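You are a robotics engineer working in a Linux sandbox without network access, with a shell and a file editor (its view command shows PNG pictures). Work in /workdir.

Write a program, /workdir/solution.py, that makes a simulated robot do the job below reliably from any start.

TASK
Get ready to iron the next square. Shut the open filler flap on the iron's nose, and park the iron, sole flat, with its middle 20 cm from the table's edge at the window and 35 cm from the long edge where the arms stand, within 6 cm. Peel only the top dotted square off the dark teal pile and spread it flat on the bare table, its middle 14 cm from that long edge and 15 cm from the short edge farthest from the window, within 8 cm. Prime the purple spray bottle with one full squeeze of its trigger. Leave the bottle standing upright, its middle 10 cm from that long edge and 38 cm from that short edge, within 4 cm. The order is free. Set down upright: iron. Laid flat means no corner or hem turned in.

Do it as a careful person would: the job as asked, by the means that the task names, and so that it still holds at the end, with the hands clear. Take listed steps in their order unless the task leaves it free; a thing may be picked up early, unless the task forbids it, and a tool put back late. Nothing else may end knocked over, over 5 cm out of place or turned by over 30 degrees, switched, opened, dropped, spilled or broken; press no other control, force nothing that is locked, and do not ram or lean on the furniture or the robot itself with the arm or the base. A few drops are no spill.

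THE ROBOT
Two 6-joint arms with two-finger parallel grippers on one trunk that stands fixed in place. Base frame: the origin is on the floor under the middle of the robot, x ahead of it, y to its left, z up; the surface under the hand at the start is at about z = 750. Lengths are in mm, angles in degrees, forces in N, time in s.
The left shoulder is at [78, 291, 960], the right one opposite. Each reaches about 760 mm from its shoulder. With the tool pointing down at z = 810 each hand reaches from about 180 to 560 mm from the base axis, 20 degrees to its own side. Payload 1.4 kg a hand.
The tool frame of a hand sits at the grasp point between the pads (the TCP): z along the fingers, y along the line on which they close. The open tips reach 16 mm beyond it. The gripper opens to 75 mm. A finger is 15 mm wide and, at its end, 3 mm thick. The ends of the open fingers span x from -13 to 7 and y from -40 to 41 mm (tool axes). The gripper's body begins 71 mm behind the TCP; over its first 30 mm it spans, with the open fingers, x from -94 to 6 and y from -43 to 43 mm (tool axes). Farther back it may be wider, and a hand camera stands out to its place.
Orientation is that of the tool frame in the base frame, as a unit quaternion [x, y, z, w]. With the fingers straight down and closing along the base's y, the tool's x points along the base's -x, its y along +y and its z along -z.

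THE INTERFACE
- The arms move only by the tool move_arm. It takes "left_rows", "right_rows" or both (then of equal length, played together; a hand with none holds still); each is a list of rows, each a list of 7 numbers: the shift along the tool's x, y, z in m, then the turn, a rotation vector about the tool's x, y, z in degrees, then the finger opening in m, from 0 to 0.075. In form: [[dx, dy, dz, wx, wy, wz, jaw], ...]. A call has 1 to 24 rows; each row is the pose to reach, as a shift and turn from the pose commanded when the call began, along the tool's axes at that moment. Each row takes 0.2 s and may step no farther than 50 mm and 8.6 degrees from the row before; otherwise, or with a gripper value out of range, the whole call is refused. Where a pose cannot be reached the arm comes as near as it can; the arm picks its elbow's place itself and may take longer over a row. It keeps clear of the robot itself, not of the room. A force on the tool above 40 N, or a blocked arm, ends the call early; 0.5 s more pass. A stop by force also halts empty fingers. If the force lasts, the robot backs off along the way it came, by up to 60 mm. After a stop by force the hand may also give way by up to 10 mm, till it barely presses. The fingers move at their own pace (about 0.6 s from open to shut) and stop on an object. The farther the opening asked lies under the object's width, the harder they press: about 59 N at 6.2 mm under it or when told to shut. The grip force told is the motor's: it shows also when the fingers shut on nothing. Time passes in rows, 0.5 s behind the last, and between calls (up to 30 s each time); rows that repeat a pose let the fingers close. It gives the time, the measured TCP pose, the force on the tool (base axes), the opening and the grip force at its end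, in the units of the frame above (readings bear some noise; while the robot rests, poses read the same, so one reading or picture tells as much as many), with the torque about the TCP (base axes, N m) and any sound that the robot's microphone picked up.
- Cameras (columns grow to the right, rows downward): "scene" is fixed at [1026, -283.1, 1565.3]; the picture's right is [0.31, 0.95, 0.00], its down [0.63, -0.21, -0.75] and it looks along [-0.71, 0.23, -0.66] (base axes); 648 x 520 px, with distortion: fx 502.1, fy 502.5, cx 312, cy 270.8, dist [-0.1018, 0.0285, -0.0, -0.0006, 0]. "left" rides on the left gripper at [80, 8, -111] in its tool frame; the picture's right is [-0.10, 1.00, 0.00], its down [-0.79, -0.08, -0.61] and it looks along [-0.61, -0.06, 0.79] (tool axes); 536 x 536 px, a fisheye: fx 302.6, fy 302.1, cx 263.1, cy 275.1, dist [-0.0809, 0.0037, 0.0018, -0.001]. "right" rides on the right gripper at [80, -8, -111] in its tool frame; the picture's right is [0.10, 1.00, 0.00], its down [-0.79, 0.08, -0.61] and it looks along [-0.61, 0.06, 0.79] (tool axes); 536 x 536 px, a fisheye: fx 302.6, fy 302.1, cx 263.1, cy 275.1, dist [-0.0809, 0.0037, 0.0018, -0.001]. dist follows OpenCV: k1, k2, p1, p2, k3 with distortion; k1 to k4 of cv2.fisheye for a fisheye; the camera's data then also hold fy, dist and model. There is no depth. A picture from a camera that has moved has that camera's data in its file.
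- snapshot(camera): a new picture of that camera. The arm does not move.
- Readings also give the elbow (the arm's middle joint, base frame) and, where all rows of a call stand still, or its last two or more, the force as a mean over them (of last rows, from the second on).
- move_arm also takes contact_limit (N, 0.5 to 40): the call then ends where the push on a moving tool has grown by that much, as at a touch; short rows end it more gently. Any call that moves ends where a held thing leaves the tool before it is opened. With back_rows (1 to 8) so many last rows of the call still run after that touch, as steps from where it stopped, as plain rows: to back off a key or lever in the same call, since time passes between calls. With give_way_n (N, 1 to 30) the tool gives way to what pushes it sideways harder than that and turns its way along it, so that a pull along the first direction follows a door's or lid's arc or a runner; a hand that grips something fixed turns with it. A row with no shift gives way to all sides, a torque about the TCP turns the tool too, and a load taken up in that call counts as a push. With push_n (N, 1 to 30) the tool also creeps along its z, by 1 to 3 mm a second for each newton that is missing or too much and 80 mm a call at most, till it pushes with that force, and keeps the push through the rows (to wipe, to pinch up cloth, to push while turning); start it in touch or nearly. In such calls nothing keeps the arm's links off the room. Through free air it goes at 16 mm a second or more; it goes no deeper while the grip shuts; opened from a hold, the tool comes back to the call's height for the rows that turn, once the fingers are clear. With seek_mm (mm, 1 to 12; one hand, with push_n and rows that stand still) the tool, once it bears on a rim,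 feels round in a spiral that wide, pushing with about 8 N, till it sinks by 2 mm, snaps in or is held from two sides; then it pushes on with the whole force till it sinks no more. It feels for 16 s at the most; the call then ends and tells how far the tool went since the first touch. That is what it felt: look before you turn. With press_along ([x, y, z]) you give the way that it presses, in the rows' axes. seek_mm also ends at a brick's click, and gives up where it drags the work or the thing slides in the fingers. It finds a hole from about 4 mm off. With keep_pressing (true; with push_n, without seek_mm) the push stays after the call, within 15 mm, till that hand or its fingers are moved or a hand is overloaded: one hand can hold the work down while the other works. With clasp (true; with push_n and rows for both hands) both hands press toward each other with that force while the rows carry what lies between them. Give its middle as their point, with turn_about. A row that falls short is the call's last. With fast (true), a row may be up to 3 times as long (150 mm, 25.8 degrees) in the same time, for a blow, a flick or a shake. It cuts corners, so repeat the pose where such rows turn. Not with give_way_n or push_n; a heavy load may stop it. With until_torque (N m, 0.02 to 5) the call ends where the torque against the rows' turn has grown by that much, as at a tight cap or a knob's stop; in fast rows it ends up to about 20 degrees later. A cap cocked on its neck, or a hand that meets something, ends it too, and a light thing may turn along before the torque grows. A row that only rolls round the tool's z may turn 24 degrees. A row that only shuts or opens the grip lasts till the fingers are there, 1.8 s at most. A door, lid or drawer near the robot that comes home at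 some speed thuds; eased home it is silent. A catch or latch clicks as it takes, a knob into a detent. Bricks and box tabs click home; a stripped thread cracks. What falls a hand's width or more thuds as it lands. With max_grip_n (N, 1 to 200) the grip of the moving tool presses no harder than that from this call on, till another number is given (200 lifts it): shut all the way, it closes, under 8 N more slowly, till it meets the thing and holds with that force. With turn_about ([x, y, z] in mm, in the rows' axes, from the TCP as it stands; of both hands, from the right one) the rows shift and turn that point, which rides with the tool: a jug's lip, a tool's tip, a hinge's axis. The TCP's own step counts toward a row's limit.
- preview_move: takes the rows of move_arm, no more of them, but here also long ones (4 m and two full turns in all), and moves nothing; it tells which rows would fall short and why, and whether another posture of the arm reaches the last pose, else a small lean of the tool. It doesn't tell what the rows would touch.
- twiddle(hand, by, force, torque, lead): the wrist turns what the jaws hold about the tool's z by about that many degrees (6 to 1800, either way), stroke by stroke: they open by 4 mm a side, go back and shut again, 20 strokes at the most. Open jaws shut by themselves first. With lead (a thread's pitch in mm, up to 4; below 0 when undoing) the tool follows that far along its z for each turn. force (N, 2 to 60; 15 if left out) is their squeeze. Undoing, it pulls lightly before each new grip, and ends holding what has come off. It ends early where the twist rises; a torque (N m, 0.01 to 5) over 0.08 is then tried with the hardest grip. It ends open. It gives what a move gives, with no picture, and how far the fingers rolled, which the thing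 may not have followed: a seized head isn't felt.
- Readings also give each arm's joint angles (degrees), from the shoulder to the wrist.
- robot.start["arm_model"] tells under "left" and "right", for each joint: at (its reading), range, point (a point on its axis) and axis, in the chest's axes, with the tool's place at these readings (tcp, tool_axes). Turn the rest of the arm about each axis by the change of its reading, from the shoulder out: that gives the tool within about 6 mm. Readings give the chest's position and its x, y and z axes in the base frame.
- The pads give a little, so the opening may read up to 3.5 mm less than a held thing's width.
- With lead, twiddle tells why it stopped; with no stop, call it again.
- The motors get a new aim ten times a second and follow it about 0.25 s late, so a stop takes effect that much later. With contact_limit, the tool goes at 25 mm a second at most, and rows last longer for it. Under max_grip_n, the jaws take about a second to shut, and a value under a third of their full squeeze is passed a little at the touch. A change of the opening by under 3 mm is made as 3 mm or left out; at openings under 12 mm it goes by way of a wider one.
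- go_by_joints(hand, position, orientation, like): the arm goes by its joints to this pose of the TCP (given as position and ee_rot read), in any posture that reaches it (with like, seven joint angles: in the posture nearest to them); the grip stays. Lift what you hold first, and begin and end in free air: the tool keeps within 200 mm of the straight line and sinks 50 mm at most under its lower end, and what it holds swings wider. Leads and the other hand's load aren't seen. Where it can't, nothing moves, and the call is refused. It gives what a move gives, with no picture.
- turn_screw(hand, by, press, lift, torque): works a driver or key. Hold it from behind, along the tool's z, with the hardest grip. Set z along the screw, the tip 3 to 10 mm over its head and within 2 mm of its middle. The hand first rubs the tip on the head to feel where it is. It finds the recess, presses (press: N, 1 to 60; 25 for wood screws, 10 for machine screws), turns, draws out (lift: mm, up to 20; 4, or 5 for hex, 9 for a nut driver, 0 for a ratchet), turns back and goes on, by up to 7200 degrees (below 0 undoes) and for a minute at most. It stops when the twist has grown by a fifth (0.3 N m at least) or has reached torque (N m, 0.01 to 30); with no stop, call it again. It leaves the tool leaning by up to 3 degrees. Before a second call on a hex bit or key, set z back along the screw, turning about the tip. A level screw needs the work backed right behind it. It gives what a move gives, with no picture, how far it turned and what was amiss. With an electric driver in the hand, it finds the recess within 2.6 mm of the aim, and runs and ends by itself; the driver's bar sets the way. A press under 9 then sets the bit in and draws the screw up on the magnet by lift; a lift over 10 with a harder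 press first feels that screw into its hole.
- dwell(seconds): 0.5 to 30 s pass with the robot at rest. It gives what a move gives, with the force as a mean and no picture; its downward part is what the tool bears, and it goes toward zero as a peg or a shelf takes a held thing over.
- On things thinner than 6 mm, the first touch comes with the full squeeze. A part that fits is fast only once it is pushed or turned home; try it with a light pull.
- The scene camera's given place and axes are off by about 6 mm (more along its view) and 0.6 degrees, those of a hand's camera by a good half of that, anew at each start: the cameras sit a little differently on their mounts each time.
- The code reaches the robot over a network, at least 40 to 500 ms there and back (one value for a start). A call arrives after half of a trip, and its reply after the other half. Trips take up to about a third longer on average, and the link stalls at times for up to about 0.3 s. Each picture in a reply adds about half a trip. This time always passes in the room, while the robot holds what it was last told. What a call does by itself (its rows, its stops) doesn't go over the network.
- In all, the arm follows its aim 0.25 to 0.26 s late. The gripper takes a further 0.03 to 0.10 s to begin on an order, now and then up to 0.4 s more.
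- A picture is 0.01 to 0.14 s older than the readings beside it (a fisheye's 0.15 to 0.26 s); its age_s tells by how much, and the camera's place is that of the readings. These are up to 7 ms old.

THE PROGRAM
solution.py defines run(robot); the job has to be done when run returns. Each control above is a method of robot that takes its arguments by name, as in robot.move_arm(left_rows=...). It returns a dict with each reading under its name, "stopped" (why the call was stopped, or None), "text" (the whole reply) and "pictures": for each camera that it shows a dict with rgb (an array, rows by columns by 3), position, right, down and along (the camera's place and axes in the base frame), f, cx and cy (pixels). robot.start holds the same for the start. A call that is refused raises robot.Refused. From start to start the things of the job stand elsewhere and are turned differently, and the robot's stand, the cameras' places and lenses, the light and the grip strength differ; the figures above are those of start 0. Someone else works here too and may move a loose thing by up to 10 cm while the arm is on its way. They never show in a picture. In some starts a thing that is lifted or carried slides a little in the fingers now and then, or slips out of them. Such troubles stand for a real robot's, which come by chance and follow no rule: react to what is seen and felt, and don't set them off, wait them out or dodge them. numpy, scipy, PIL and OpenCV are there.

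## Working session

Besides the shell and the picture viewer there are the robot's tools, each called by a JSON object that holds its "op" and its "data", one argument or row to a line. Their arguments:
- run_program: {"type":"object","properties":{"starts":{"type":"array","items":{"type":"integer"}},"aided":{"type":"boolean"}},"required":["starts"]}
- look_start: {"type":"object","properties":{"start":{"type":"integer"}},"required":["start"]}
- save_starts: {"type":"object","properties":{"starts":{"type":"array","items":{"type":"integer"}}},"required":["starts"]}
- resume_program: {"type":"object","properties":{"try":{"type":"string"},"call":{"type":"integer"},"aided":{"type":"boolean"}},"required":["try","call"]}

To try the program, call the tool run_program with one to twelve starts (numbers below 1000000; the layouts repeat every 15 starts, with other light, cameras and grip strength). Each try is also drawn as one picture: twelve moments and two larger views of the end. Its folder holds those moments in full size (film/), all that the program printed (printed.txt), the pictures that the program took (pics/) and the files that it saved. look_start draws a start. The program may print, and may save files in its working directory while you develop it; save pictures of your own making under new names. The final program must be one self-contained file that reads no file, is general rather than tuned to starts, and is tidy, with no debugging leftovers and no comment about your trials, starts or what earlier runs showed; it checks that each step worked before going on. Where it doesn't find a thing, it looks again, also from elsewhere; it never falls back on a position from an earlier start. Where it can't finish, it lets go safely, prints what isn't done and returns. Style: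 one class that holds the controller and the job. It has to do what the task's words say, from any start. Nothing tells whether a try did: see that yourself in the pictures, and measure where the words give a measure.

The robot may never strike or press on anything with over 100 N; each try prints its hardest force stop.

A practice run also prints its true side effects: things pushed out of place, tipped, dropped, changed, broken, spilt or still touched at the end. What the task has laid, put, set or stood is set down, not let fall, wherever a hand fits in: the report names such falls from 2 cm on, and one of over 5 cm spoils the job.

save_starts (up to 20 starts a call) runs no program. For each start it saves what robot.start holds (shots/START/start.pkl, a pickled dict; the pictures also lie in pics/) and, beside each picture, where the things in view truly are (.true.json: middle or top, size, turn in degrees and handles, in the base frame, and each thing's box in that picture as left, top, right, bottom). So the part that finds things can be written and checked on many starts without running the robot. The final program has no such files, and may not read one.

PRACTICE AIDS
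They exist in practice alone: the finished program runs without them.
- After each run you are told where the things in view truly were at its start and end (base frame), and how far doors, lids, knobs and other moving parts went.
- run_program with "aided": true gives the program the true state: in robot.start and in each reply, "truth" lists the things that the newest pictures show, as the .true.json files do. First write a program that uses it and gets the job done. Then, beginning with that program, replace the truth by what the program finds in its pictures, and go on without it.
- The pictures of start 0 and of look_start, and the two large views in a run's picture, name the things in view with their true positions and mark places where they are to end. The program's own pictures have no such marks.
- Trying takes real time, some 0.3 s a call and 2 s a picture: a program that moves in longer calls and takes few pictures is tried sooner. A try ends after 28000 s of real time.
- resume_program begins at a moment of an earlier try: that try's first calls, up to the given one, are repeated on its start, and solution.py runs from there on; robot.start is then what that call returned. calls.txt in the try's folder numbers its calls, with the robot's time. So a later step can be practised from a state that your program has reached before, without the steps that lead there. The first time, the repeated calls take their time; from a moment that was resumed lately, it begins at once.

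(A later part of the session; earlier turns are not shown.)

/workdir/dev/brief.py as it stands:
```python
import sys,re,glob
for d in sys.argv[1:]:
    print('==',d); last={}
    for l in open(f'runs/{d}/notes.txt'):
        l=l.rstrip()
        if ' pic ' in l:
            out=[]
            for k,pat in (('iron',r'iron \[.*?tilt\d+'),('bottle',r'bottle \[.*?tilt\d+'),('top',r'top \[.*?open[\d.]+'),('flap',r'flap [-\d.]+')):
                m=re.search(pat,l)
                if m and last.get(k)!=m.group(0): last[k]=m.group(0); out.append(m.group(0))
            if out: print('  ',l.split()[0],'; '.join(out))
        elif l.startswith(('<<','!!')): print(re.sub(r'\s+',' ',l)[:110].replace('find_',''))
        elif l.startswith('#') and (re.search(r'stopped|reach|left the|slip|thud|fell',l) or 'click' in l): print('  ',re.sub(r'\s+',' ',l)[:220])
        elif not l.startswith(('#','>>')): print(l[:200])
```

{"op": "run_program", "data": {
  "starts": [19,22,23,29,31,33,35,42],
  "aided": true
}}

```text
start 19: the program ran to its end; ended at 172 s after 136 calls; force stops 0; side effects: none; picture: runs/012_start19/film.png
truly, at the start (base frame, mm): iron filler flap middle [398.0, -135.0, 874.0], turned to 78.6 degrees (shut 0.0, open 100.0); iron middle [391.0, -203.0, 813.0], turned -96.0 degrees; white table top [737.0, -75.0, 750.0], turned -90.0 degrees; top dotted square middle [566.0, 157.0, 755.0], its own corners [[428.0, 244.0, 754.0], [460.0, 43.0, 755.0], [700.0, 68.0, 755.0], [679.0, 275.0, 753.0]], 100% lying open; table front corner top [340.0, 400.0, 750.0], turned -90.0 degrees; small spray bottle trigger middle [308.0, 58.0, 930.0], turned to -0.0 degrees (shut 0.0, open 20.0); small spray bottle middle [336.0, 70.0, 862.0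], turned 22.0 degrees; iron heat dial middle [386.0, -246.0, 815.0], turned to 0.0 degrees (shut 0.0, open 270.0); iron spray button middle [383.0, -199.0, 868.0], slid to -0.0 (shut 0.0, open 5.0); iron steam button middle [400.0, -201.0, 868.0], slid to -0.0 (shut 0.0, open 5.0); iron steam knob middle [394.0, -174.0, 866.0], turned to 0.0 degrees (shut 0.0, open 90.0); pale napkin middle [395.0, -264.0, 755.0], its own corners [[272.0, -185.0, 754.0], [314.0, -375.0, 755.0], [509.0, -360.0, 754.0], [498.0, -151.0, 755.0]], 91% lying open; dotted square middle [565.0, 163.0, 753.0], its own corners [[444.0, 265.0, 752.0], [463.0, 37.0, 754.0], [700.0, 62.0, 753.0], [653.0, 286.0, 752.0]], 100% lying open; dotted square middle [567.0, 155.0, 754.0], its own corners [[430.0, 243.0, 753.0], [460.0, 39.0, 754.0], [701.0, 63.0, 754.0], [678.0, 274.0, 752.0]], 100% lying open; dotted square middle [566.0, 152.0, 752.0], its own corners [[430.0, 243.0, 751.0], [458.0, 29.0, 752.0], [698.0, 60.0, 751.0], [677.0, 274.0, 751.0]], 100% lying open; dotted square middle [565.0, 162.0, 752.0], its own corners [[444.0, 266.0, 751.0], [467.0, 31.0, 752.0], [703.0, 62.0, 752.0], [648.0, 289.0, 751.0]], 100% lying open
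truly, at the end (base frame, mm): iron filler flap middle [605.0, -498.0, 838.0], turned to -0.0 degrees (shut 0.0, open 100.0); iron middle [538.0, -497.0, 811.0], turned 179.0 degrees; white table top [737.0, -75.0, 750.0], turned -90.0 degrees; top dotted square middle [359.0, 411.0, 751.0], its own corners [[243.0, 518.0, 760.0], [232.0, 322.0, 751.0], [472.0, 297.0, 750.0], [491.0, 505.0, 750.0]], 100% lying open; table front corner top [340.0, 400.0, 750.0], turned -90.0 degrees; small spray bottle trigger middle [263.0, 170.0, 930.0], turned to -0.0 degrees (shut 0.0, open 20.0); small spray bottle middle [294.0, 172.0, 862.0], turned 4.0 degrees; iron spray button middle [541.0, -489.0, 867.0], slid to -0.0 (shut 0.0, open 5.0); iron steam button middle [541.0, -506.0, 867.0], slid to -0.0 (shut 0.0, open 5.0); iron heat dial middle [495.0, -496.0, 814.0], turned to 0.0 degrees (shut 0.0, open 270.0); iron steam knob middle [567.0, -497.0, 865.0], turned to 0.0 degrees (shut 0.0, open 90.0); pale napkin middle [394.0, -264.0, 756.0], its own corners [[271.0, -181.0, 754.0], [312.0, -377.0, 755.0], [509.0, -360.0, 754.0], [499.0, -151.0, 755.0]], 93% lying open; striped blanket middle [598.0, -355.0, 752.0], its own corners [[239.0, 1.0, 752.0], [268.0, -716.0, 749.0], [951.0, -711.0, 752.0], [936.0, 7.0, 752.0]], 100% lying open
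truly, parts that move: iron filler flap turns from 0 (shut) to 100 (open) degrees: 78.6 at the start, -0 to 78.6 on the way, -0 at the end; small spray bottle trigger turns from 0 (shut) to 20 (open) degrees: -0 at the start, -0 to 20 on the way, -0 at the end; iron heat dial turns from 0 (shut) to 270 (open) degrees: 0 at the start, 0 to 0 on the way, 0 at the end; iron spray button slides from 0 (shut) to 5 (open) mm: -0 at the start, -0 to -0 on the way, -0 at the end; iron steam button slides from 0 (shut) to 5 (open) mm: -0 at the start, -0 to -0 on the way, -0 at the end; iron steam knob turns from 0 (shut) to 90 (open) degrees: 0 at the start, 0 to 0 on the way, 0 at the end

start 22: the program ran to its end; ended at 197 s after 143 calls; force stops 0; side effects: none; picture: runs/012_start22/film.png
truly, at the start (base frame, mm): iron filler flap middle [411.0, -132.0, 874.0], turned to 78.5 degrees (shut 0.0, open 100.0); iron middle [349.0, -161.0, 813.0], turned -155.0 degrees; white table top [687.0, -25.0, 750.0], turned -90.0 degrees; top dotted square middle [516.0, 207.0, 755.0], its own corners [[378.0, 294.0, 754.0], [410.0, 93.0, 755.0], [650.0, 118.0, 755.0], [629.0, 325.0, 753.0]], 100% lying open; table front corner top [290.0, 450.0, 750.0], turned -90.0 degrees; small spray bottle trigger middle [270.0, 125.0, 930.0], turned to -0.0 degrees (shut 0.0, open 20.0); small spray bottle middle [301.0, 121.0, 862.0], turned -7.0 degrees; iron steam button middle [355.0, -167.0, 868.0], slid to -0.0 (shut 0.0, open 5.0); iron heat dial middle [310.0, -180.0, 815.0], turned to 0.0 degrees (shut 0.0, open 270.0); iron spray button middle [348.0, -152.0, 868.0], slid to -0.0 (shut 0.0, open 5.0); iron steam knob middle [376.0, -148.0, 867.0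], turned to 0.0 degrees (shut 0.0, open 90.0); pale napkin middle [330.0, -213.0, 754.0], its own corners [[212.0, -115.0, 754.0], [218.0, -322.0, 755.0], [449.0, -312.0, 754.0], [441.0, -103.0, 754.0]], 100% lying open; dotted square middle [515.0, 213.0, 753.0], its own corners [[394.0, 315.0, 752.0], [413.0, 87.0, 754.0], [650.0, 112.0, 753.0], [603.0, 336.0, 752.0]], 100% lying open; dotted square middle [517.0, 205.0, 754.0], its own corners [[380.0, 293.0, 753.0], [410.0, 89.0, 754.0], [651.0, 113.0, 754.0], [628.0, 324.0, 752.0]], 100% lying open; dotted square middle [516.0, 202.0, 752.0], its own corners [[380.0, 293.0, 751.0], [408.0, 79.0, 752.0], [648.0, 110.0, 751.0], [627.0, 324.0, 751.0]], 100% lying open; dotted square middle [515.0, 212.0, 752.0], its own corners [[394.0, 316.0, 751.0], [417.0, 81.0, 752.0], [653.0, 112.0, 752.0], [598.0, 339.0, 751.0]], 100% lying open
truly, at the end (base frame, mm): iron filler flap middle [565.0, -449.0, 838.0], turned to -0.0 degrees (shut 0.0, open 100.0); iron middle [498.0, -448.0, 811.0], turned 180.0 degrees; white table top [687.0, -25.0, 750.0], turned -90.0 degrees; top dotted square middle [314.0, 458.0, 751.0], its own corners [[193.0, 558.0, 760.0], [190.0, 365.0, 751.0], [431.0, 349.0, 750.0], [442.0, 557.0, 750.0]], 100% lying open; table front corner top [290.0, 450.0, 750.0], turned -90.0 degrees; small spray bottle trigger middle [219.0, 222.0, 930.0], turned to -0.0 degrees (shut 0.0, open 20.0); small spray bottle middle [250.0, 222.0, 862.0], turned 0.0 degrees; iron steam button middle [501.0, -457.0, 867.0], slid to -0.0 (shut 0.0, open 5.0); iron spray button middle [501.0, -440.0, 867.0], slid to -0.0 (shut 0.0, open 5.0); iron heat dial middle [455.0, -448.0, 814.0], turned to 0.0 degrees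 (shut 0.0, open 270.0); iron steam knob middle [528.0, -448.0, 865.0], turned to 0.0 degrees (shut 0.0, open 90.0); pale napkin middle [330.0, -213.0, 755.0], its own corners [[212.0, -115.0, 754.0], [218.0, -323.0, 755.0], [449.0, -312.0, 754.0], [441.0, -103.0, 754.0]], 100% lying open; striped blanket middle [547.0, -305.0, 752.0], its own corners [[188.0, 53.0, 752.0], [216.0, -668.0, 748.0], [900.0, -661.0, 752.0], [886.0, 57.0, 752.0]], 100% lying open; dotted square middle [513.0, 213.0, 754.0], its own corners [[391.0, 314.0, 752.0], [413.0, 87.0, 754.0], [649.0, 115.0, 753.0], [600.0, 338.0, 752.0]], 100% lying open; dotted square middle [513.0, 217.0, 751.0], its own corners [[390.0, 319.0, 750.0], [415.0, 84.0, 751.0], [651.0, 119.0, 751.0], [597.0, 344.0, 750.0]], 100% lying open; dotted square middle [513.0, 213.0, 752.0], its own corners [[390.0, 315.0, 751.0], [417.0, 81.0, 752.0], [652.0, 114.0, 752.0], [594.0, 341.0, 751.0]], 100% lying open
truly, parts that move: iron filler flap turns from 0 (shut) to 100 (open) degrees: 78.5 at the start, -0 to 78.5 on the way, -0 at the end; small spray bottle trigger turns from 0 (shut) to 20 (open) degrees: -0 at the start, -0 to 20 on the way, -0 at the end; iron steam button slides from 0 (shut) to 5 (open) mm: -0 at the start, -0 to -0 on the way, -0 at the end; iron heat dial turns from 0 (shut) to 270 (open) degrees: 0 at the start, 0 to 0 on the way, 0 at the end; iron spray button slides from 0 (shut) to 5 (open) mm: -0 at the start, -0 to -0 on the way, -0 at the end; iron steam knob turns from 0 (shut) to 90 (open) degrees: 0 at the start, 0 to 0 on the way, 0 at the end

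start 23: the program ran to its end; ended at 190 s after 141 calls; force stops 0; side effects: none; picture: runs/012_start23/film.png
truly, at the start (base frame, mm): iron filler flap middle [373.0, -157.0, 875.0], turned to 79.0 degrees (shut 0.0, open 100.0); iron middle [312.0, -185.0, 812.0], turned -155.0 degrees; white table top [738.0, -25.0, 750.0], turned -90.0 degrees; top dotted square middle [566.0, 208.0, 755.0], its own corners [[428.0, 294.0, 754.0], [460.0, 93.0, 755.0], [700.0, 118.0, 755.0], [679.0, 325.0, 753.0]], 100% lying open; table front corner top [340.0, 450.0, 750.0], turned -90.0 degrees; small spray bottle trigger middle [263.0, 139.0, 930.0], turned to -0.0 degrees (shut 0.0, open 20.0); small spray bottle middle [289.0, 122.0, 862.0], turned -32.0 degrees; iron steam button middle [317.0, -192.0, 868.0], slid to -0.0 (shut 0.0, open 5.0); iron spray button middle [310.0, -176.0, 868.0], slid to -0.0 (shut 0.0, open 5.0); iron heat dial middle [272.0, -203.0, 814.0], turned to 0.0 degrees (shut 0.0, open 270.0); iron steam knob middle [338.0, -173.0, 867.0], turned to 0.0 degrees (shut 0.0, open 90.0); pale napkin middle [381.0, -214.0, 754.0], its own corners [[263.0, -118.0, 754.0], [270.0, -322.0, 755.0], [500.0, -313.0, 754.0], [492.0, -103.0, 754.0]], 100% lying open; dotted square middle [566.0, 202.0, 752.0], its own corners [[429.0, 293.0, 751.0], [458.0, 79.0, 752.0], [698.0, 110.0, 751.0], [677.0, 324.0, 751.0]], 100% lying open; dotted square middle [565.0, 213.0, 753.0], its own corners [[444.0, 315.0, 752.0], [463.0, 87.0, 754.0], [700.0, 112.0, 753.0], [653.0, 336.0, 752.0]], 100% lying open; dotted square middle [567.0, 205.0, 754.0], its own corners [[430.0, 293.0, 753.0], [460.0, 89.0, 754.0], [701.0, 113.0, 754.0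], [678.0, 324.0, 752.0]], 100% lying open; dotted square middle [565.0, 212.0, 752.0], its own corners [[444.0, 316.0, 751.0], [467.0, 82.0, 752.0], [703.0, 112.0, 752.0], [648.0, 339.0, 751.0]], 100% lying open
truly, at the end (base frame, mm): iron filler flap middle [613.0, -444.0, 838.0], turned to -0.0 degrees (shut 0.0, open 100.0); iron middle [546.0, -444.0, 811.0], turned 180.0 degrees; white table top [738.0, -25.0, 750.0], turned -90.0 degrees; top dotted square middle [362.0, 466.0, 751.0], its own corners [[240.0, 564.0, 756.0], [239.0, 372.0, 751.0], [478.0, 356.0, 750.0], [491.0, 564.0, 750.0]], 100% lying open; table front corner top [340.0, 450.0, 750.0], turned -90.0 degrees; small spray bottle trigger middle [263.0, 228.0, 930.0], turned to -0.0 degrees (shut 0.0, open 20.0); small spray bottle middle [294.0, 226.0, 862.0], turned -5.0 degrees; iron steam button middle [549.0, -452.0, 867.0], slid to -0.0 (shut 0.0, open 5.0); iron spray button middle [549.0, -435.0, 867.0], slid to -0.0 (shut 0.0, open 5.0); iron heat dial middle [503.0, -443.0, 814.0], turned to 0.0 degrees (shut 0.0, open 270.0); iron steam knob middle [575.0, -444.0, 865.0], turned to 0.0 degrees (shut 0.0, open 90.0); pale napkin middle [381.0, -214.0, 755.0], its own corners [[263.0, -118.0, 754.0], [270.0, -322.0, 755.0], [500.0, -313.0, 754.0], [492.0, -103.0, 754.0]], 100% lying open; striped blanket middle [598.0, -305.0, 752.0], its own corners [[238.0, 53.0, 752.0], [288.0, -664.0, 748.0], [951.0, -661.0, 752.0], [936.0, 57.0, 752.0]], 100% lying open; dotted square middle [564.0, 213.0, 754.0], its own corners [[443.0, 315.0, 752.0], [463.0, 87.0, 754.0], [700.0, 113.0, 753.0], [652.0, 337.0, 752.0]], 100% lying open; dotted square middle [565.0, 216.0, 751.0], its own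 corners [[442.0, 319.0, 750.0], [465.0, 85.0, 751.0], [702.0, 118.0, 751.0], [649.0, 343.0, 750.0]], 100% lying open; dotted square middle [564.0, 212.0, 752.0], its own corners [[442.0, 316.0, 751.0], [467.0, 81.0, 752.0], [703.0, 113.0, 752.0], [646.0, 340.0, 751.0]], 100% lying open
truly, parts that move: iron filler flap turns from 0 (shut) to 100 (open) degrees: 79 at the start, -0 to 79 on the way, -0 at the end; small spray bottle trigger turns from 0 (shut) to 20 (open) degrees: -0 at the start, -0 to 20 on the way, -0 at the end; iron steam button slides from 0 (shut) to 5 (open) mm: -0 at the start, -0 to -0 on the way, -0 at the end; iron spray button slides from 0 (shut) to 5 (open) mm: -0 at the start, -0 to -0 on the way, -0 at the end; iron heat dial turns from 0 (shut) to 270 (open) degrees: 0 at the start, 0 to 0 on the way, 0 at the end; iron steam knob turns from 0 (shut) to 90 (open) degrees: 0 at the start, 0 to 0 on the way, 0 at the end

start 29: the program ran to its end; ended at 188 s after 152 calls; force stops 0; side effects: none; picture: runs/012_start29/film.png
truly, at the start (base frame, mm): iron filler flap middle [452.0, -150.0, 874.0], turned to 78.5 degrees (shut 0.0, open 100.0); iron middle [433.0, -215.0, 813.0], turned -106.0 degrees; white table top [737.0, -25.0, 750.0], turned -90.0 degrees; top dotted square middle [566.0, 207.0, 755.0], its own corners [[428.0, 294.0, 754.0], [460.0, 93.0, 755.0], [700.0, 118.0, 755.0], [679.0, 325.0, 753.0]], 100% lying open; table front corner top [340.0, 450.0, 750.0], turned -90.0 degrees; small spray bottle trigger middle [226.0, 120.0, 930.0], turned to -0.0 degrees (shut 0.0, open 20.0); small spray bottle middle [257.0, 118.0, 862.0], turned -4.0 degrees; iron heat dial middle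 [421.0, -257.0, 815.0], turned to 0.0 degrees (shut 0.0, open 270.0); iron spray button middle [426.0, -210.0, 868.0], slid to -0.0 (shut 0.0, open 5.0); iron steam button middle [442.0, -215.0, 868.0], slid to -0.0 (shut 0.0, open 5.0); iron steam knob middle [441.0, -187.0, 867.0], turned to 0.0 degrees (shut 0.0, open 90.0); pale napkin middle [379.0, -210.0, 755.0], its own corners [[261.0, -115.0, 754.0], [272.0, -324.0, 755.0], [502.0, -303.0, 754.0], [479.0, -96.0, 754.0]], 100% lying open; dotted square middle [565.0, 213.0, 753.0], its own corners [[444.0, 315.0, 752.0], [463.0, 87.0, 754.0], [700.0, 112.0, 753.0], [653.0, 336.0, 752.0]], 100% lying open; dotted square middle [566.0, 202.0, 752.0], its own corners [[430.0, 293.0, 751.0], [458.0, 79.0, 752.0], [698.0, 110.0, 751.0], [677.0, 324.0, 751.0]], 100% lying open; dotted square middle [567.0, 205.0, 754.0], its own corners [[430.0, 293.0, 753.0], [460.0, 89.0, 754.0], [701.0, 113.0, 754.0], [678.0, 324.0, 752.0]], 100% lying open; dotted square middle [565.0, 212.0, 752.0], its own corners [[444.0, 316.0, 751.0], [467.0, 81.0, 752.0], [703.0, 112.0, 752.0], [648.0, 339.0, 751.0]], 100% lying open
truly, at the end (base frame, mm): iron filler flap middle [613.0, -448.0, 838.0], turned to -0.0 degrees (shut 0.0, open 100.0); iron middle [546.0, -448.0, 811.0], turned 180.0 degrees; white table top [737.0, -25.0, 750.0], turned -90.0 degrees; top dotted square middle [358.0, 446.0, 751.0], its own corners [[241.0, 543.0, 762.0], [234.0, 354.0, 751.0], [474.0, 336.0, 750.0], [486.0, 544.0, 750.0]], 100% lying open; table front corner top [340.0, 450.0, 750.0], turned -90.0 degrees; small spray bottle trigger middle [269.0, 220.0, 930.0], turned to -0.0 degrees (shut 0.0, open 20.0); small spray bottle middle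 [300.0, 220.0, 862.0], turned 1.0 degrees; iron steam button middle [549.0, -456.0, 867.0], slid to -0.0 (shut 0.0, open 5.0); iron spray button middle [549.0, -439.0, 867.0], slid to -0.0 (shut 0.0, open 5.0); iron heat dial middle [502.0, -447.0, 814.0], turned to 0.0 degrees (shut 0.0, open 270.0); iron steam knob middle [575.0, -448.0, 865.0], turned to 0.0 degrees (shut 0.0, open 90.0); pale napkin middle [380.0, -210.0, 755.0], its own corners [[261.0, -115.0, 754.0], [272.0, -324.0, 755.0], [502.0, -304.0, 754.0], [480.0, -96.0, 754.0]], 100% lying open; striped blanket middle [597.0, -305.0, 752.0], its own corners [[238.0, 53.0, 752.0], [258.0, -669.0, 750.0], [951.0, -661.0, 752.0], [936.0, 57.0, 752.0]], 100% lying open; dotted square middle [565.0, 213.0, 754.0], its own corners [[444.0, 315.0, 752.0], [463.0, 88.0, 754.0], [700.0, 112.0, 753.0], [653.0, 337.0, 752.0]], 100% lying open; dotted square middle [565.0, 216.0, 751.0], its own corners [[443.0, 320.0, 750.0], [465.0, 85.0, 751.0], [702.0, 117.0, 751.0], [650.0, 342.0, 750.0]], 100% lying open; dotted square middle [565.0, 212.0, 752.0], its own corners [[443.0, 316.0, 751.0], [466.0, 82.0, 752.0], [703.0, 112.0, 752.0], [647.0, 339.0, 751.0]], 100% lying open
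truly, parts that move: iron filler flap turns from 0 (shut) to 100 (open) degrees: 78.5 at the start, -0 to 78.5 on the way, -0 at the end; small spray bottle trigger turns from 0 (shut) to 20 (open) degrees: -0 at the start, -0 to 20 on the way, -0 at the end; iron heat dial turns from 0 (shut) to 270 (open) degrees: 0 at the start, 0 to 0 on the way, 0 at the end; iron spray button slides from 0 (shut) to 5 (open) mm: -0 at the start, -0 to -0 on the way, -0 at the end; iron steam button slides from 0 (shut) to 5 (open) mm: -0 at the start, -0 to -0 on the way, -0 at the end; iron steam knob turns from 0 (shut) to 90 (open) degrees: 0 at the start, 0 to 0 on the way, 0 at the end

start 31: the program ran to its end; ended at 248 s after 166 calls; force stops 0; side effects: none; picture: runs/012_start31/film.png
truly, at the start (base frame, mm): iron filler flap middle [438.0, -181.0, 875.0], turned to 79.0 degrees (shut 0.0, open 100.0); iron middle [372.0, -197.0, 813.0], turned -166.0 degrees; white table top [788.0, 25.0, 750.0], turned -90.0 degrees; top dotted square middle [616.0, 257.0, 755.0], its own corners [[478.0, 344.0, 754.0], [510.0, 143.0, 755.0], [750.0, 168.0, 755.0], [729.0, 375.0, 753.0]], 100% lying open; table front corner top [390.0, 500.0, 750.0], turned -90.0 degrees; small spray bottle trigger middle [376.0, 206.0, 930.0], turned to -0.0 degrees (shut 0.0, open 20.0); small spray bottle middle [407.0, 211.0, 862.0], turned 9.0 degrees; iron steam button middle [376.0, -205.0, 868.0], slid to -0.0 (shut 0.0, open 5.0); iron spray button middle [372.0, -188.0, 868.0], slid to -0.0 (shut 0.0, open 5.0); iron heat dial middle [330.0, -208.0, 814.0], turned to 0.0 degrees (shut 0.0, open 270.0); iron steam knob middle [400.0, -190.0, 867.0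], turned to 0.0 degrees (shut 0.0, open 90.0); pale napkin middle [430.0, -171.0, 754.0], its own corners [[305.0, -82.0, 754.0], [326.0, -287.0, 756.0], [554.0, -262.0, 754.0], [534.0, -53.0, 754.0]], 100% lying open; dotted square middle [616.0, 252.0, 752.0], its own corners [[480.0, 343.0, 751.0], [508.0, 129.0, 752.0], [748.0, 160.0, 751.0], [727.0, 374.0, 751.0]], 100% lying open; dotted square middle [615.0, 263.0, 753.0], its own corners [[494.0, 365.0, 752.0], [513.0, 137.0, 754.0], [750.0, 162.0, 753.0], [703.0, 386.0, 752.0]], 100% lying open; dotted square middle [617.0, 255.0, 754.0], its own corners [[481.0, 343.0, 753.0], [510.0, 139.0, 754.0], [751.0, 163.0, 754.0], [728.0, 374.0, 752.0]], 100% lying open; dotted square middle [615.0, 262.0, 752.0], its own corners [[494.0, 366.0, 751.0], [517.0, 131.0, 752.0], [753.0, 162.0, 752.0], [698.0, 389.0, 751.0]], 100% lying open
truly, at the end (base frame, mm): iron filler flap middle [657.0, -401.0, 838.0], turned to -0.0 degrees (shut 0.0, open 100.0); iron middle [589.0, -400.0, 811.0], turned 179.0 degrees; white table top [788.0, 25.0, 750.0], turned -90.0 degrees; top dotted square middle [405.0, 507.0, 751.0], its own corners [[290.0, 610.0, 760.0], [278.0, 419.0, 751.0], [518.0, 394.0, 750.0], [536.0, 602.0, 750.0]], 100% lying open; table front corner top [390.0, 500.0, 750.0], turned -90.0 degrees; small spray bottle trigger middle [310.0, 281.0, 930.0], turned to -0.0 degrees (shut 0.0, open 20.0); small spray bottle middle [341.0, 279.0, 862.0], turned -3.0 degrees; iron heat dial middle [546.0, -399.0, 814.0], turned to 0.0 degrees (shut 0.0, open 270.0); iron steam button middle [593.0, -408.0, 867.0], slid to -0.0 (shut 0.0, open 5.0); iron spray button middle [593.0, -391.0, 867.0], slid to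 -0.0 (shut 0.0, open 5.0); iron steam knob middle [619.0, -400.0, 865.0], turned to 0.0 degrees (shut 0.0, open 90.0); pale napkin middle [430.0, -171.0, 755.0], its own corners [[305.0, -82.0, 754.0], [326.0, -287.0, 755.0], [555.0, -262.0, 754.0], [534.0, -53.0, 754.0]], 100% lying open; dotted square middle [615.0, 263.0, 754.0], its own corners [[494.0, 365.0, 752.0], [513.0, 137.0, 754.0], [750.0, 162.0, 753.0], [703.0, 386.0, 752.0]], 100% lying open; dotted square middle [615.0, 266.0, 751.0], its own corners [[493.0, 370.0, 750.0], [516.0, 135.0, 751.0], [752.0, 167.0, 751.0], [701.0, 392.0, 750.0]], 100% lying open; dotted square middle [615.0, 262.0, 752.0], its own corners [[493.0, 366.0, 751.0], [517.0, 131.0, 752.0], [753.0, 162.0, 752.0], [698.0, 389.0, 751.0]], 100% lying open; dotted square middle [617.0, 255.0, 754.0], its own corners [[481.0, 343.0, 753.0], [510.0, 139.0, 754.0], [751.0, 164.0, 754.0], [727.0, 374.0, 754.0]], 100% lying open
truly, parts that move: iron filler flap turns from 0 (shut) to 100 (open) degrees: 79 at the start, -0 to 79 on the way, -0 at the end; small spray bottle trigger turns from 0 (shut) to 20 (open) degrees: -0 at the start, -0 to 20 on the way, -0 at the end; iron steam button slides from 0 (shut) to 5 (open) mm: -0 at the start, -0 to -0 on the way, -0 at the end; iron spray button slides from 0 (shut) to 5 (open) mm: -0 at the start, -0 to -0 on the way, -0 at the end; iron heat dial turns from 0 (shut) to 270 (open) degrees: 0 at the start, 0 to 0 on the way, 0 at the end; iron steam knob turns from 0 (shut) to 90 (open) degrees: 0 at the start, 0 to 0 on the way, 0 at the end

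start 33: the program ran to its end; ended at 231 s after 149 calls; force stops 0; side effects: none; picture: runs/012_start33/film.png
truly, at the start (base frame, mm): iron filler flap middle [507.0, -235.0, 875.0], turned to 78.2 degrees (shut 0.0, open 100.0); iron middle [466.0, -289.0, 812.0], turned -127.0 degrees; white table top [787.0, -25.0, 750.0], turned -90.0 degrees; top dotted square middle [616.0, 207.0, 755.0], its own corners [[478.0, 294.0, 754.0], [510.0, 93.0, 755.0], [750.0, 118.0, 755.0], [729.0, 325.0, 753.0]], 100% lying open; table front corner top [390.0, 450.0, 750.0], turned -90.0 degrees; small spray bottle trigger middle [285.0, 157.0, 930.0], turned to -0.0 degrees (shut 0.0, open 20.0); small spray bottle middle [307.0, 136.0, 862.0], turned -43.0 degrees; iron heat dial middle [439.0, -323.0, 814.0], turned to 0.0 degrees (shut 0.0, open 270.0); iron spray button middle [461.0, -282.0, 868.0], slid to -0.0 (shut 0.0, open 5.0); iron steam button middle [474.0, -292.0, 868.0], slid to -0.0 (shut 0.0, open 5.0); iron steam knob middle [484.0, -266.0, 867.0], turned to 0.0 degrees (shut 0.0, open 90.0); pale napkin middle [430.0, -214.0, 754.0], its own corners [[312.0, -114.0, 754.0], [318.0, -324.0, 755.0], [548.0, -314.0, 754.0], [543.0, -105.0, 754.0]], 100% lying open; dotted square middle [615.0, 213.0, 753.0], its own corners [[494.0, 315.0, 752.0], [513.0, 87.0, 754.0], [750.0, 112.0, 753.0], [703.0, 336.0, 752.0]], 100% lying open; dotted square middle [616.0, 202.0, 752.0], its own corners [[480.0, 293.0, 751.0], [508.0, 79.0, 752.0], [748.0, 110.0, 751.0], [727.0, 324.0, 751.0]], 100% lying open; dotted square middle [617.0, 205.0, 754.0], its own corners [[480.0, 293.0, 753.0], [510.0, 89.0, 754.0], [751.0, 113.0, 754.0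], [728.0, 324.0, 752.0]], 100% lying open; dotted square middle [615.0, 212.0, 752.0], its own corners [[494.0, 316.0, 751.0], [517.0, 81.0, 752.0], [753.0, 112.0, 752.0], [698.0, 339.0, 751.0]], 100% lying open
truly, at the end (base frame, mm): iron filler flap middle [661.0, -446.0, 838.0], turned to -0.0 degrees (shut 0.0, open 100.0); iron middle [593.0, -446.0, 811.0], turned 180.0 degrees; white table top [787.0, -25.0, 750.0], turned -90.0 degrees; top dotted square middle [411.0, 456.0, 751.0], its own corners [[293.0, 556.0, 751.0], [287.0, 363.0, 751.0], [527.0, 346.0, 750.0], [539.0, 554.0, 750.0]], 100% lying open; table front corner top [390.0, 450.0, 750.0], turned -90.0 degrees; small spray bottle trigger middle [313.0, 224.0, 930.0], turned to -0.0 degrees (shut 0.0, open 20.0); small spray bottle middle [344.0, 223.0, 862.0], turned -2.0 degrees; iron heat dial middle [550.0, -445.0, 814.0], turned to 0.0 degrees (shut 0.0, open 270.0); iron steam button middle [596.0, -454.0, 867.0], slid to -0.0 (shut 0.0, open 5.0); iron spray button middle [596.0, -437.0, 867.0], slid to -0.0 (shut 0.0, open 5.0); iron steam knob middle [623.0, -446.0, 865.0], turned to 0.0 degrees (shut 0.0, open 90.0); pale napkin middle [430.0, -214.0, 755.0], its own corners [[312.0, -114.0, 754.0], [318.0, -324.0, 755.0], [548.0, -314.0, 754.0], [543.0, -105.0, 754.0]], 100% lying open; dotted square middle [614.0, 213.0, 754.0], its own corners [[492.0, 315.0, 752.0], [513.0, 87.0, 754.0], [750.0, 114.0, 753.0], [701.0, 338.0, 752.0]], 100% lying open; dotted square middle [614.0, 217.0, 751.0], its own corners [[491.0, 320.0, 750.0], [515.0, 84.0, 751.0], [751.0, 119.0, 751.0], [698.0, 343.0, 750.0]], 100% lying open; dotted square middle [614.0, 213.0, 752.0], its own corners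 [[491.0, 316.0, 751.0], [517.0, 81.0, 752.0], [753.0, 113.0, 752.0], [695.0, 340.0, 751.0]], 100% lying open; dotted square middle [615.0, 206.0, 754.0], its own corners [[479.0, 292.0, 753.0], [509.0, 89.0, 754.0], [750.0, 115.0, 754.0], [724.0, 326.0, 755.0]], 100% lying open
truly, parts that move: iron filler flap turns from 0 (shut) to 100 (open) degrees: 78.2 at the start, -0 to 78.2 on the way, -0 at the end; small spray bottle trigger turns from 0 (shut) to 20 (open) degrees: -0 at the start, -0 to 20 on the way, -0 at the end; iron heat dial turns from 0 (shut) to 270 (open) degrees: 0 at the start, 0 to 0 on the way, 0 at the end; iron spray button slides from 0 (shut) to 5 (open) mm: -0 at the start, -0 to -0 on the way, -0 at the end; iron steam button slides from 0 (shut) to 5 (open) mm: -0 at the start, -0 to -0 on the way, -0 at the end; iron steam knob turns from 0 (shut) to 90 (open) degrees: 0 at the start, 0 to 0 on the way, 0 at the end

start 35: the program ran to its end; ended at 209 s after 164 calls; force stops 0; side effects: none; picture: runs/012_start35/film.png
truly, at the start (base frame, mm): iron filler flap middle [392.0, -171.0, 875.0], turned to 78.5 degrees (shut 0.0, open 100.0); iron middle [353.0, -227.0, 813.0], turned -125.0 degrees; top dotted square middle [566.0, 207.0, 755.0], its own corners [[428.0, 294.0, 754.0], [460.0, 93.0, 755.0], [700.0, 118.0, 755.0], [679.0, 325.0, 753.0]], 100% lying open; table front corner top [340.0, 450.0, 750.0], turned -90.0 degrees; small spray bottle trigger middle [256.0, 115.0, 930.0], turned to -0.0 degrees (shut 0.0, open 20.0); small spray bottle middle [286.0, 108.0, 862.0], turned -13.0 degrees; iron heat dial middle [329.0, -263.0, 815.0], turned to 0.0 degrees (shut 0.0, open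 270.0); iron steam button middle [362.0, -230.0, 868.0], slid to -0.0 (shut 0.0, open 5.0); iron spray button middle [348.0, -220.0, 868.0], slid to -0.0 (shut 0.0, open 5.0); iron steam knob middle [370.0, -203.0, 867.0], turned to 0.0 degrees (shut 0.0, open 90.0); pale napkin middle [383.0, -212.0, 754.0], its own corners [[264.0, -115.0, 754.0], [278.0, -322.0, 757.0], [500.0, -310.0, 754.0], [494.0, -101.0, 755.0]], 100% lying open; dotted square middle [566.0, 202.0, 752.0], its own corners [[430.0, 293.0, 751.0], [458.0, 79.0, 752.0], [698.0, 110.0, 751.0], [677.0, 324.0, 751.0]], 100% lying open; dotted square middle [565.0, 213.0, 753.0], its own corners [[444.0, 315.0, 752.0], [463.0, 87.0, 754.0], [700.0, 112.0, 753.0], [653.0, 336.0, 752.0]], 100% lying open; dotted square middle [567.0, 205.0, 754.0], its own corners [[430.0, 293.0, 753.0], [460.0, 89.0, 754.0], [701.0, 113.0, 754.0], [678.0, 324.0, 752.0]], 100% lying open; dotted square middle [565.0, 212.0, 752.0], its own corners [[444.0, 316.0, 751.0], [467.0, 81.0, 752.0], [703.0, 112.0, 752.0], [648.0, 339.0, 751.0]], 100% lying open; dotted square middle [567.0, 203.0, 753.0], its own corners [[429.0, 295.0, 751.0], [461.0, 83.0, 753.0], [702.0, 109.0, 753.0], [678.0, 325.0, 751.0]], 100% lying open
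truly, at the end (base frame, mm): iron filler flap middle [642.0, -447.0, 838.0], turned to -0.0 degrees (shut 0.0, open 100.0); iron middle [575.0, -448.0, 811.0], turned -179.0 degrees; white table top [737.0, -25.0, 750.0], turned -90.0 degrees; top dotted square middle [355.0, 453.0, 751.0], its own corners [[246.0, 572.0, 751.0], [224.0, 370.0, 751.0], [462.0, 334.0, 750.0], [492.0, 540.0, 750.0]], 100% lying open; table front corner top [340.0, 450.0, 750.0], turned -90.0 degrees; small spray bottle trigger middle [278.0, 224.0, 930.0], turned to -0.0 degrees (shut 0.0, open 20.0); small spray bottle middle [309.0, 223.0, 862.0], turned -2.0 degrees; iron heat dial middle [531.0, -449.0, 814.0], turned to 0.0 degrees (shut 0.0, open 270.0); iron steam button middle [578.0, -457.0, 867.0], slid to -0.0 (shut 0.0, open 5.0); iron spray button middle [578.0, -440.0, 867.0], slid to -0.0 (shut 0.0, open 5.0); iron steam knob middle [604.0, -448.0, 865.0], turned to 0.0 degrees (shut 0.0, open 90.0); pale napkin middle [383.0, -212.0, 755.0], its own corners [[264.0, -114.0, 754.0], [276.0, -323.0, 755.0], [500.0, -310.0, 754.0], [494.0, -101.0, 755.0]], 100% lying open; dotted square middle [565.0, 213.0, 754.0], its own corners [[444.0, 315.0, 752.0], [463.0, 87.0, 754.0], [700.0, 112.0, 753.0], [653.0, 336.0, 752.0]], 100% lying open; dotted square middle [565.0, 216.0, 751.0], its own corners [[443.0, 320.0, 750.0], [466.0, 85.0, 751.0], [702.0, 117.0, 751.0], [651.0, 342.0, 750.0]], 100% lying open; dotted square middle [565.0, 212.0, 752.0], its own corners [[443.0, 316.0, 751.0], [467.0, 81.0, 752.0], [703.0, 112.0, 752.0], [648.0, 339.0, 751.0]], 100% lying open; dotted square middle [567.0, 205.0, 754.0], its own corners [[431.0, 293.0, 753.0], [460.0, 89.0,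 754.0], [701.0, 114.0, 754.0], [677.0, 324.0, 754.0]], 100% lying open
truly, parts that move: iron filler flap turns from 0 (shut) to 100 (open) degrees: 78.5 at the start, -0 to 78.5 on the way, -0 at the end; small spray bottle trigger turns from 0 (shut) to 20 (open) degrees: -0 at the start, -0 to 20 on the way, -0 at the end; iron heat dial turns from 0 (shut) to 270 (open) degrees: 0 at the start, 0 to 0 on the way, 0 at the end; iron steam button slides from 0 (shut) to 5 (open) mm: -0 at the start, -0 to -0 on the way, -0 at the end; iron spray button slides from 0 (shut) to 5 (open) mm: -0 at the start, -0 to -0 on the way, -0 at the end; iron steam knob turns from 0 (shut) to 90 (open) degrees: 0 at the start, 0 to 0 on the way, 0 at the end

start 42: the program ran to its end; ended at 208 s after 135 calls; force stops 0; side effects: none; picture: runs/012_start42/film.png
truly, at the start (base frame, mm): iron filler flap middle [436.0, -196.0, 875.0], turned to 78.7 degrees (shut 0.0, open 100.0); iron middle [379.0, -234.0, 812.0], turned -146.0 degrees; white table top [738.0, 25.0, 750.0], turned -90.0 degrees; top dotted square middle [566.0, 258.0, 755.0], its own corners [[428.0, 344.0, 754.0], [460.0, 143.0, 755.0], [700.0, 168.0, 755.0], [679.0, 375.0, 753.0]], 100% lying open; table front corner top [340.0, 500.0, 750.0], turned -90.0 degrees; small spray bottle trigger middle [338.0, 215.0, 930.0], turned to -0.0 degrees (shut 0.0, open 20.0); small spray bottle middle [369.0, 219.0, 862.0], turned 8.0 degrees; iron steam button middle [386.0, -240.0, 868.0], slid to -0.0 (shut 0.0, open 5.0); iron spray button middle [377.0, -225.0, 868.0], slid to -0.0 (shut 0.0, open 5.0); iron heat dial middle [343.0, -258.0, 814.0], turned to 0.0 degrees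 (shut 0.0, open 270.0); iron steam knob middle [403.0, -218.0, 867.0], turned to 0.0 degrees (shut 0.0, open 90.0); dotted square middle [565.0, 263.0, 753.0], its own corners [[444.0, 365.0, 752.0], [463.0, 137.0, 754.0], [700.0, 162.0, 753.0], [653.0, 386.0, 752.0]], 100% lying open; dotted square middle [567.0, 255.0, 754.0], its own corners [[430.0, 343.0, 753.0], [460.0, 139.0, 754.0], [701.0, 163.0, 754.0], [678.0, 374.0, 752.0]], 100% lying open; dotted square middle [565.0, 262.0, 752.0], its own corners [[444.0, 366.0, 751.0], [467.0, 132.0, 752.0], [703.0, 162.0, 752.0], [648.0, 389.0, 751.0]], 100% lying open; dotted square middle [566.0, 252.0, 752.0], its own corners [[429.0, 343.0, 751.0], [458.0, 129.0, 752.0], [698.0, 160.0, 751.0], [677.0, 374.0, 751.0]], 100% lying open; dotted square middle [567.0, 253.0, 753.0], its own corners [[429.0, 345.0, 751.0], [460.0, 133.0, 753.0], [702.0, 160.0, 753.0], [678.0, 375.0, 751.0]], 100% lying open
truly, at the end (base frame, mm): iron filler flap middle [614.0, -401.0, 838.0], turned to -0.0 degrees (shut 0.0, open 100.0); iron middle [547.0, -401.0, 811.0], turned 180.0 degrees; white table top [738.0, 25.0, 750.0], turned -90.0 degrees; top dotted square middle [353.0, 505.0, 751.0], its own corners [[243.0, 619.0, 750.0], [222.0, 423.0, 751.0], [458.0, 384.0, 750.0], [491.0, 590.0, 750.0]], 100% lying open; table front corner top [340.0, 500.0, 750.0], turned -90.0 degrees; small spray bottle trigger middle [262.0, 270.0, 930.0], turned to -0.0 degrees (shut 0.0, open 20.0); small spray bottle middle [293.0, 268.0, 862.0], turned -3.0 degrees; iron steam button middle [550.0, -409.0, 867.0], slid to -0.0 (shut 0.0, open 5.0); iron heat dial middle [503.0, -401.0, 814.0], turned to 0.0 degrees (shut 0.0, open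 270.0); iron spray button middle [550.0, -392.0, 867.0], slid to -0.0 (shut 0.0, open 5.0); iron steam knob middle [576.0, -401.0, 865.0], turned to 0.0 degrees (shut 0.0, open 90.0); dotted square middle [565.0, 263.0, 754.0], its own corners [[444.0, 365.0, 752.0], [463.0, 137.0, 754.0], [700.0, 162.0, 753.0], [653.0, 386.0, 752.0]], 100% lying open; dotted square middle [565.0, 266.0, 751.0], its own corners [[443.0, 370.0, 750.0], [465.0, 135.0, 751.0], [702.0, 167.0, 751.0], [650.0, 392.0, 750.0]], 100% lying open; dotted square middle [565.0, 262.0, 752.0], its own corners [[443.0, 366.0, 751.0], [467.0, 132.0, 752.0], [703.0, 162.0, 752.0], [647.0, 389.0, 751.0]], 100% lying open; dotted square middle [567.0, 255.0, 754.0], its own corners [[430.0, 343.0, 753.0], [460.0, 139.0, 754.0], [701.0, 164.0, 754.0], [677.0, 374.0, 754.0]], 100% lying open; dotted square middle [567.0, 253.0, 753.0], its own corners [[429.0, 345.0, 751.0], [460.0, 133.0, 753.0], [702.0, 160.0, 753.0], [677.0, 375.0, 751.0]], 100% lying open
truly, parts that move: iron filler flap turns from 0 (shut) to 100 (open) degrees: 78.7 at the start, -0 to 78.7 on the way, -0 at the end; small spray bottle trigger turns from 0 (shut) to 20 (open) degrees: -0 at the start, -0 to 20 on the way, -0 at the end; iron steam button slides from 0 (shut) to 5 (open) mm: -0 at the start, -0 to -0 on the way, -0 at the end; iron spray button slides from 0 (shut) to 5 (open) mm: -0 at the start, -0 to -0 on the way, -0 at the end; iron heat dial turns from 0 (shut) to 270 (open) degrees: 0 at the start, 0 to 0 on the way, 0 at the end; iron steam knob turns from 0 (shut) to 90 (open) degrees: 0 at the start, 0 to 0 on the way, 0 at the end
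```

```bash
cd /workdir; for r in runs/012_*; do echo $r $(grep changed $r/notes.txt | awk '{printf "%s ", $2}'); cat $r/printed.txt | head -5; done; python3 dev/brief.py 012_start35 012_start29 012_start31 | cut -c1-170 | grep -v '^changed'
```

```text
runs/012_start19 0 0 0 0 0 0 0 0 71 169 162 165 164 164 185 186 186 189 190
runs/012_start22 0 0 0 0 0 0 0 0 0 0 0 0 32 36 36 36 36 36 40
runs/012_start23 0 0 0 0 0 0 0 0 0 0 0 0 22 44 44 44 44 44 44
runs/012_start29 0 0 0 0 0 0 0 0 0 39 32 36 36 32 30 0 0 0
runs/012_start31 0 0 0 0 0 628 261 583 759 863 975 1175 510 432 643 588 473 473 464 465 465
runs/012_start33 0 0 0 0 0 0 0 0 0 106 731 273 353 353 334 345 338 334
runs/012_start35 0 0 0 0 0 0 141 142 464 574 135 135 533 688 673 681 694 693 679 677 489
runs/012_start42 0 0 0 0 0 0 0 0 0 0 0 0 0 0 0
== 012_start35
   #1 iron [353, -227, 813] h55 tilt0; bottle [286, 108, 862] h167 tilt0; top [566, 207, 755] z759.0 open1.0; flap 78.5
<< iron [ 356.8 -228.4 753. 54.6]
<< bottle None
<< table [178.2 596.3 750. 2.5]
<< survey None
<< bottle [288.1 105.7 746.2 168.4]
<< bottle [274.9 104.3 745.8 169.8]
   #25 bottle [286, 109, 862] h167 tilt0
   #27 bottle [283, 112, 868] h167 tilt1
   #29 bottle [285, 112, 873] h167 tilt1
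   #31 bottle [293, 147, 878] h169 tilt1
   #33 bottle [301, 185, 876] h170 tilt1
   #35 bottle [313, 224, 876] h171 tilt1
   #37 bottle [312, 224, 876] h172 tilt1
   #41 bottle [313, 225, 862] h172 tilt0
<< bottle [303.1 223.1 745.2 173.9]
<< place_bottle True
<< iron [ 345.7 -222.1 753. 57. ]
   #55 t71 r n4 [ 388.5 -154.1 832.7 57. 4.7] miss [18. 16. 10. 0. 5.] F [4. 3. 7.] w 8.7 1 heard: click
<< shut_flap True
   #61 iron [346, -239, 813] h55 tilt0; flap -0.0
<< iron [ 337.4 -233.2 753. 57.2]
   #70 iron [335, -241, 816] h55 tilt3
   #72 iron [339, -241, 829] h55 tilt4
   #74 iron [345, -285, 829] h42 tilt5
   #76 iron [343, -337, 830] h28 tilt5
   #81 iron [350, -301, 812] h40 tilt1
<< iron [ 342.9 -294.5 753. 42.1]
<< park_iron False
<< iron [ 342.6 -294.3 753. 42.2]
   #92 iron [340, -300, 815] h41 tilt3
   #94 iron [340, -302, 826] h41 tilt4
   #96 iron [345, -348, 831] h28 tilt5
   #98 iron [346, -391, 832] h15 tilt4
   #100 iron [345, -441, 828] h1 tilt4
   #102 iron [389, -449, 827] h0 tilt5
   #104 iron [434, -450, 825] h1 tilt4
   #106 iron [480, -449, 824] h1 tilt5
   #108 iron [527, -452, 822] h1 tilt5
   #110 iron [574, -452, 823] h0 tilt5
   #112 iron [576, -451, 816] h0 tilt4
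   #116 iron [575, -448, 811] h1 tilt0
<< iron [ 570. -433.1 753. 2.6]
<< park_iron True
<< bottle [302. 230.5 749.6 173. ]
   #129 t159 r n2 [287.1 229.9 906.1 82.2 84.4] miss [ 2. -0. -1. -1. -0.] F [-1. -3. 1.] w 51.8 59 heard: click
<< prime_bottle True
   #135 bottle [309, 223, 862] h178 tilt0
<< square [549.8 228. 750. 8.6] [58401]
<< square_spread False [ 1.2 1.9 15.3 1.4]
<< square [550.5 226.5 750. 8.2] [56889]
<< pinch True
<< smooth_out None
   #159 top [355, 453, 751] z755.0 open1.0
<< square [327.3 452.6 750. -6.3] [46584, 58725]
<< square_spread True [2.8 6.5 2.9 2.9]
<< square_spread True [2.8 6.5 2.9 2.9]
<< spread_square True
<< iron [ 568.5 -431.2 753. 4.3]
<< bottle [ 308.6 220.9 744.8 -177.6]
<< look_round True
== 012_start29
   #1 iron [433, -215, 813] h74 tilt0; bottle [257, 118, 862] h176 tilt0; top [566, 207, 755] z759.0 open1.0; flap 78.5
<< iron [ 432.4 -221.9 753. 74.6]
<< bottle [259.9 112.6 749.3 177.1]
<< table [205.2 600.2 750. -0.5]
<< survey None
<< bottle [266.1 115.9 751. 173.2]
   #21 bottle [257, 117, 863] h174 tilt0
   #23 bottle [254, 122, 868] h174 tilt1
   #25 bottle [259, 117, 879] h174 tilt1
   #27 bottle [273, 150, 879] h174 tilt2
   #29 bottle [286, 186, 879] h173 tilt1
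   #31 bottle [300, 219, 879] h172 tilt1
   #33 bottle [300, 221, 879] h172 tilt1
   #37 bottle [300, 222, 862] h172 tilt0
<< bottle [310.9 219.5 749. 171.3]
<< place_bottle True
<< iron [ 431.9 -217. 753. 73.7]
   #52 t65 r n4 [ 454.8 -139. 835.3 74.3 11.1] miss [20. 28. 22. 1. 6.] F [2. 7. 9.] w 9.5 0 heard: click
<< shut_flap True
   #59 iron [432, -225, 813] h75 tilt0; flap -0.0
<< iron [ 431.4 -226.9 753. 75.1]
   #66 iron [433, -226, 813] h75 tilt0
   #68 iron [427, -226, 814] h75 tilt2
   #70 iron [430, -225, 826] h75 tilt3
   #71 t86 r n5 [ 423.9 -302.9 887.7 56.5 11.3] miss [-2. 1. -8. 0. -0.] F [-2. 1. -2.] w 0.0 39 stopped in row 5 (right hand): the held thing left the tool; the commande
   #74 iron [436, -260, 813] h69 tilt1
<< iron [ 435.3 -262.5 753. 68.9]
<< park_iron False
<< iron [ 435.1 -262.4 753. 69.1]
   #87 iron [434, -260, 813] h70 tilt1
   #89 iron [432, -261, 826] h70 tilt2
   #91 iron [445, -300, 829] h54 tilt2
   #93 iron [445, -349, 830] h35 tilt2
   #95 iron [441, -396, 830] h18 tilt2
   #97 iron [441, -447, 837] h0 tilt2
   #99 iron [463, -452, 825] h-2 tilt2
   #101 iron [504, -452, 824] h-1 tilt4
   #103 iron [544, -449, 824] h0 tilt3
   #105 iron [545, -449, 823] h-1 tilt3
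   #109 iron [546, -448, 811] h0 tilt0
<< iron [ 543. -451.3 753. -1. ]
<< park_iron True
<< bottle [308.6 219.9 751.1 171.9]
   #120 t140 r n2 [294.3 221.2 909.8 81.5 84.8] miss [ 2. -0. -1. -0. -0.] F [-0. -3. 2.] w 52.1 54 heard: click
<< prime_bottle True
   #126 bottle [300, 220, 862] h-179 tilt0
<< square [564.5 216.5 750. 6. ] [56727]
<< square_spread False [7.4 1.7 9. 1.1]
<< square [564.8 216.6 750. 6.7] [56034]
<< pinch True
<< smooth_out None
   #147 top [358, 446, 751] z763.0 open1.0
<< square [360.5 443.4 750. -2.4] [47655, 56583]
<< square_spread True [10.4 6.8 0.5 1.4]
<< square_spread True [10.4 6.8 0.5 1.4]
<< spread_square True
<< iron [ 546.6 -448.4 753. 1.1]
<< bottle [ 311. 211.9 744.3 -178.7]
<< look_round True
== 012_start31
   #1 iron [372, -197, 813] h14 tilt1; bottle [407, 211, 862] h-171 tilt0; top [616, 257, 755] z759.0 open1.0; flap 79.0
<< iron [ 356.3 -181.6 753. 10.4]
<< bottle [ 402.3 217.8 754.9 -165.4]
<< table [246. 656. 750. 0.]
<< survey None
<< bottle [ 414.2 209.7 748.7 -171.2]
   #21 bottle [406, 212, 863] h-171 tilt1
   #23 bottle [398, 215, 865] h-171 tilt1
   #25 bottle [406, 213, 879] h-171 tilt0
   #27 bottle [375, 243, 877] h-180 tilt0
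   #29 bottle [346, 280, 878] h172 tilt1
   #31 bottle [345, 279, 877] h172 tilt1
   #35 bottle [343, 279, 863] h172 tilt0
<< bottle [351.7 274.8 750.9 171.9]
<< place_bottle True
<< iron [ 372.7 -193.2 753. 14.4]
<< iron [ 372.4 -193.5 753. 14.7]
   #49 t73 r n5 [ 456.9 -170.8 837.2 14.7 7.8] miss [15. 5. -2. 0. 3.] F [6. 2. 0.] w 8.8 1 heard: click
<< shut_flap True
   #55 iron [368, -198, 813] h14 tilt1; flap -0.0
<< iron [ 369.5 -194.1 753. 14.5]
   #63 iron [356, -203, 813] h14 tilt0
   #68 iron [357, -202, 812] h15 tilt1
<< iron [ 357.7 -198.4 753. 14.8]
<< park_iron False
<< iron [ 358.1 -198.6 753. 14.8]
   #77 iron [357, -202, 812] h14 tilt1
   #79 iron [345, -207, 813] h15 tilt0
   #81 iron [341, -210, 818] h15 tilt2
   #83 iron [351, -248, 829] h11 tilt1
   #85 iron [353, -298, 828] h7 tilt1
   #87 iron [351, -343, 828] h3 tilt2
   #89 iron [357, -394, 828] h0 tilt3
   #93 iron [356, -364, 811] h3 tilt0
<< iron [ 358.9 -360.8 753. 3.7]
<< park_iron False
<< iron [ 359.3 -360.2 753. 3.8]
   #104 iron [345, -362, 812] h3 tilt1
   #106 iron [344, -362, 824] h3 tilt1
   #108 iron [353, -394, 835] h-1 tilt3
   #110 iron [402, -399, 830] h-1 tilt2
   #112 iron [451, -402, 827] h0 tilt2
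   #114 iron [496, -402, 826] h-1 tilt2
   #116 iron [543, -402, 826] h-1 tilt2
   #118 iron [594, -402, 826] h-1 tilt2
   #120 iron [592, -402, 824] h-1 tilt2
   #124 iron [589, -400, 811] h-1 tilt0
<< iron [ 592.3 -391.5 753. 0.3]
<< park_iron True
<< bottle [348.4 280.2 751. 167.1]
   #131 t187 r n2 [334.6 281.4 910.4 76.6 85.1] miss [ 1. -0. -0. -0. -0.] F [-3. -6. 1.] w 52.0 55 heard: click
<< prime_bottle True
   #138 bottle [341, 279, 862] h177 tilt0
<< square [609.1 271. 750. 7.3] [56394]
<< square_spread False [9.6 0.8 8.8 1.1]
<< square [609.1 270.4 750. 7.2] [56475]
<< pinch True
<< smooth_out None
   #161 top [405, 507, 751] z760.0 open1.0
<< square [400.4 506.6 750. -3.6] [47880, 56259]
<< square_spread True [6.7 7.5 1.4 1.1]
<< square_spread True [6.7 7.5 1.4 1.1]
<< spread_square True
<< iron [ 591.8 -391.7 753. 0.2]
<< bottle [347.6 276.4 751.2 176.1]
<< look_round True
```

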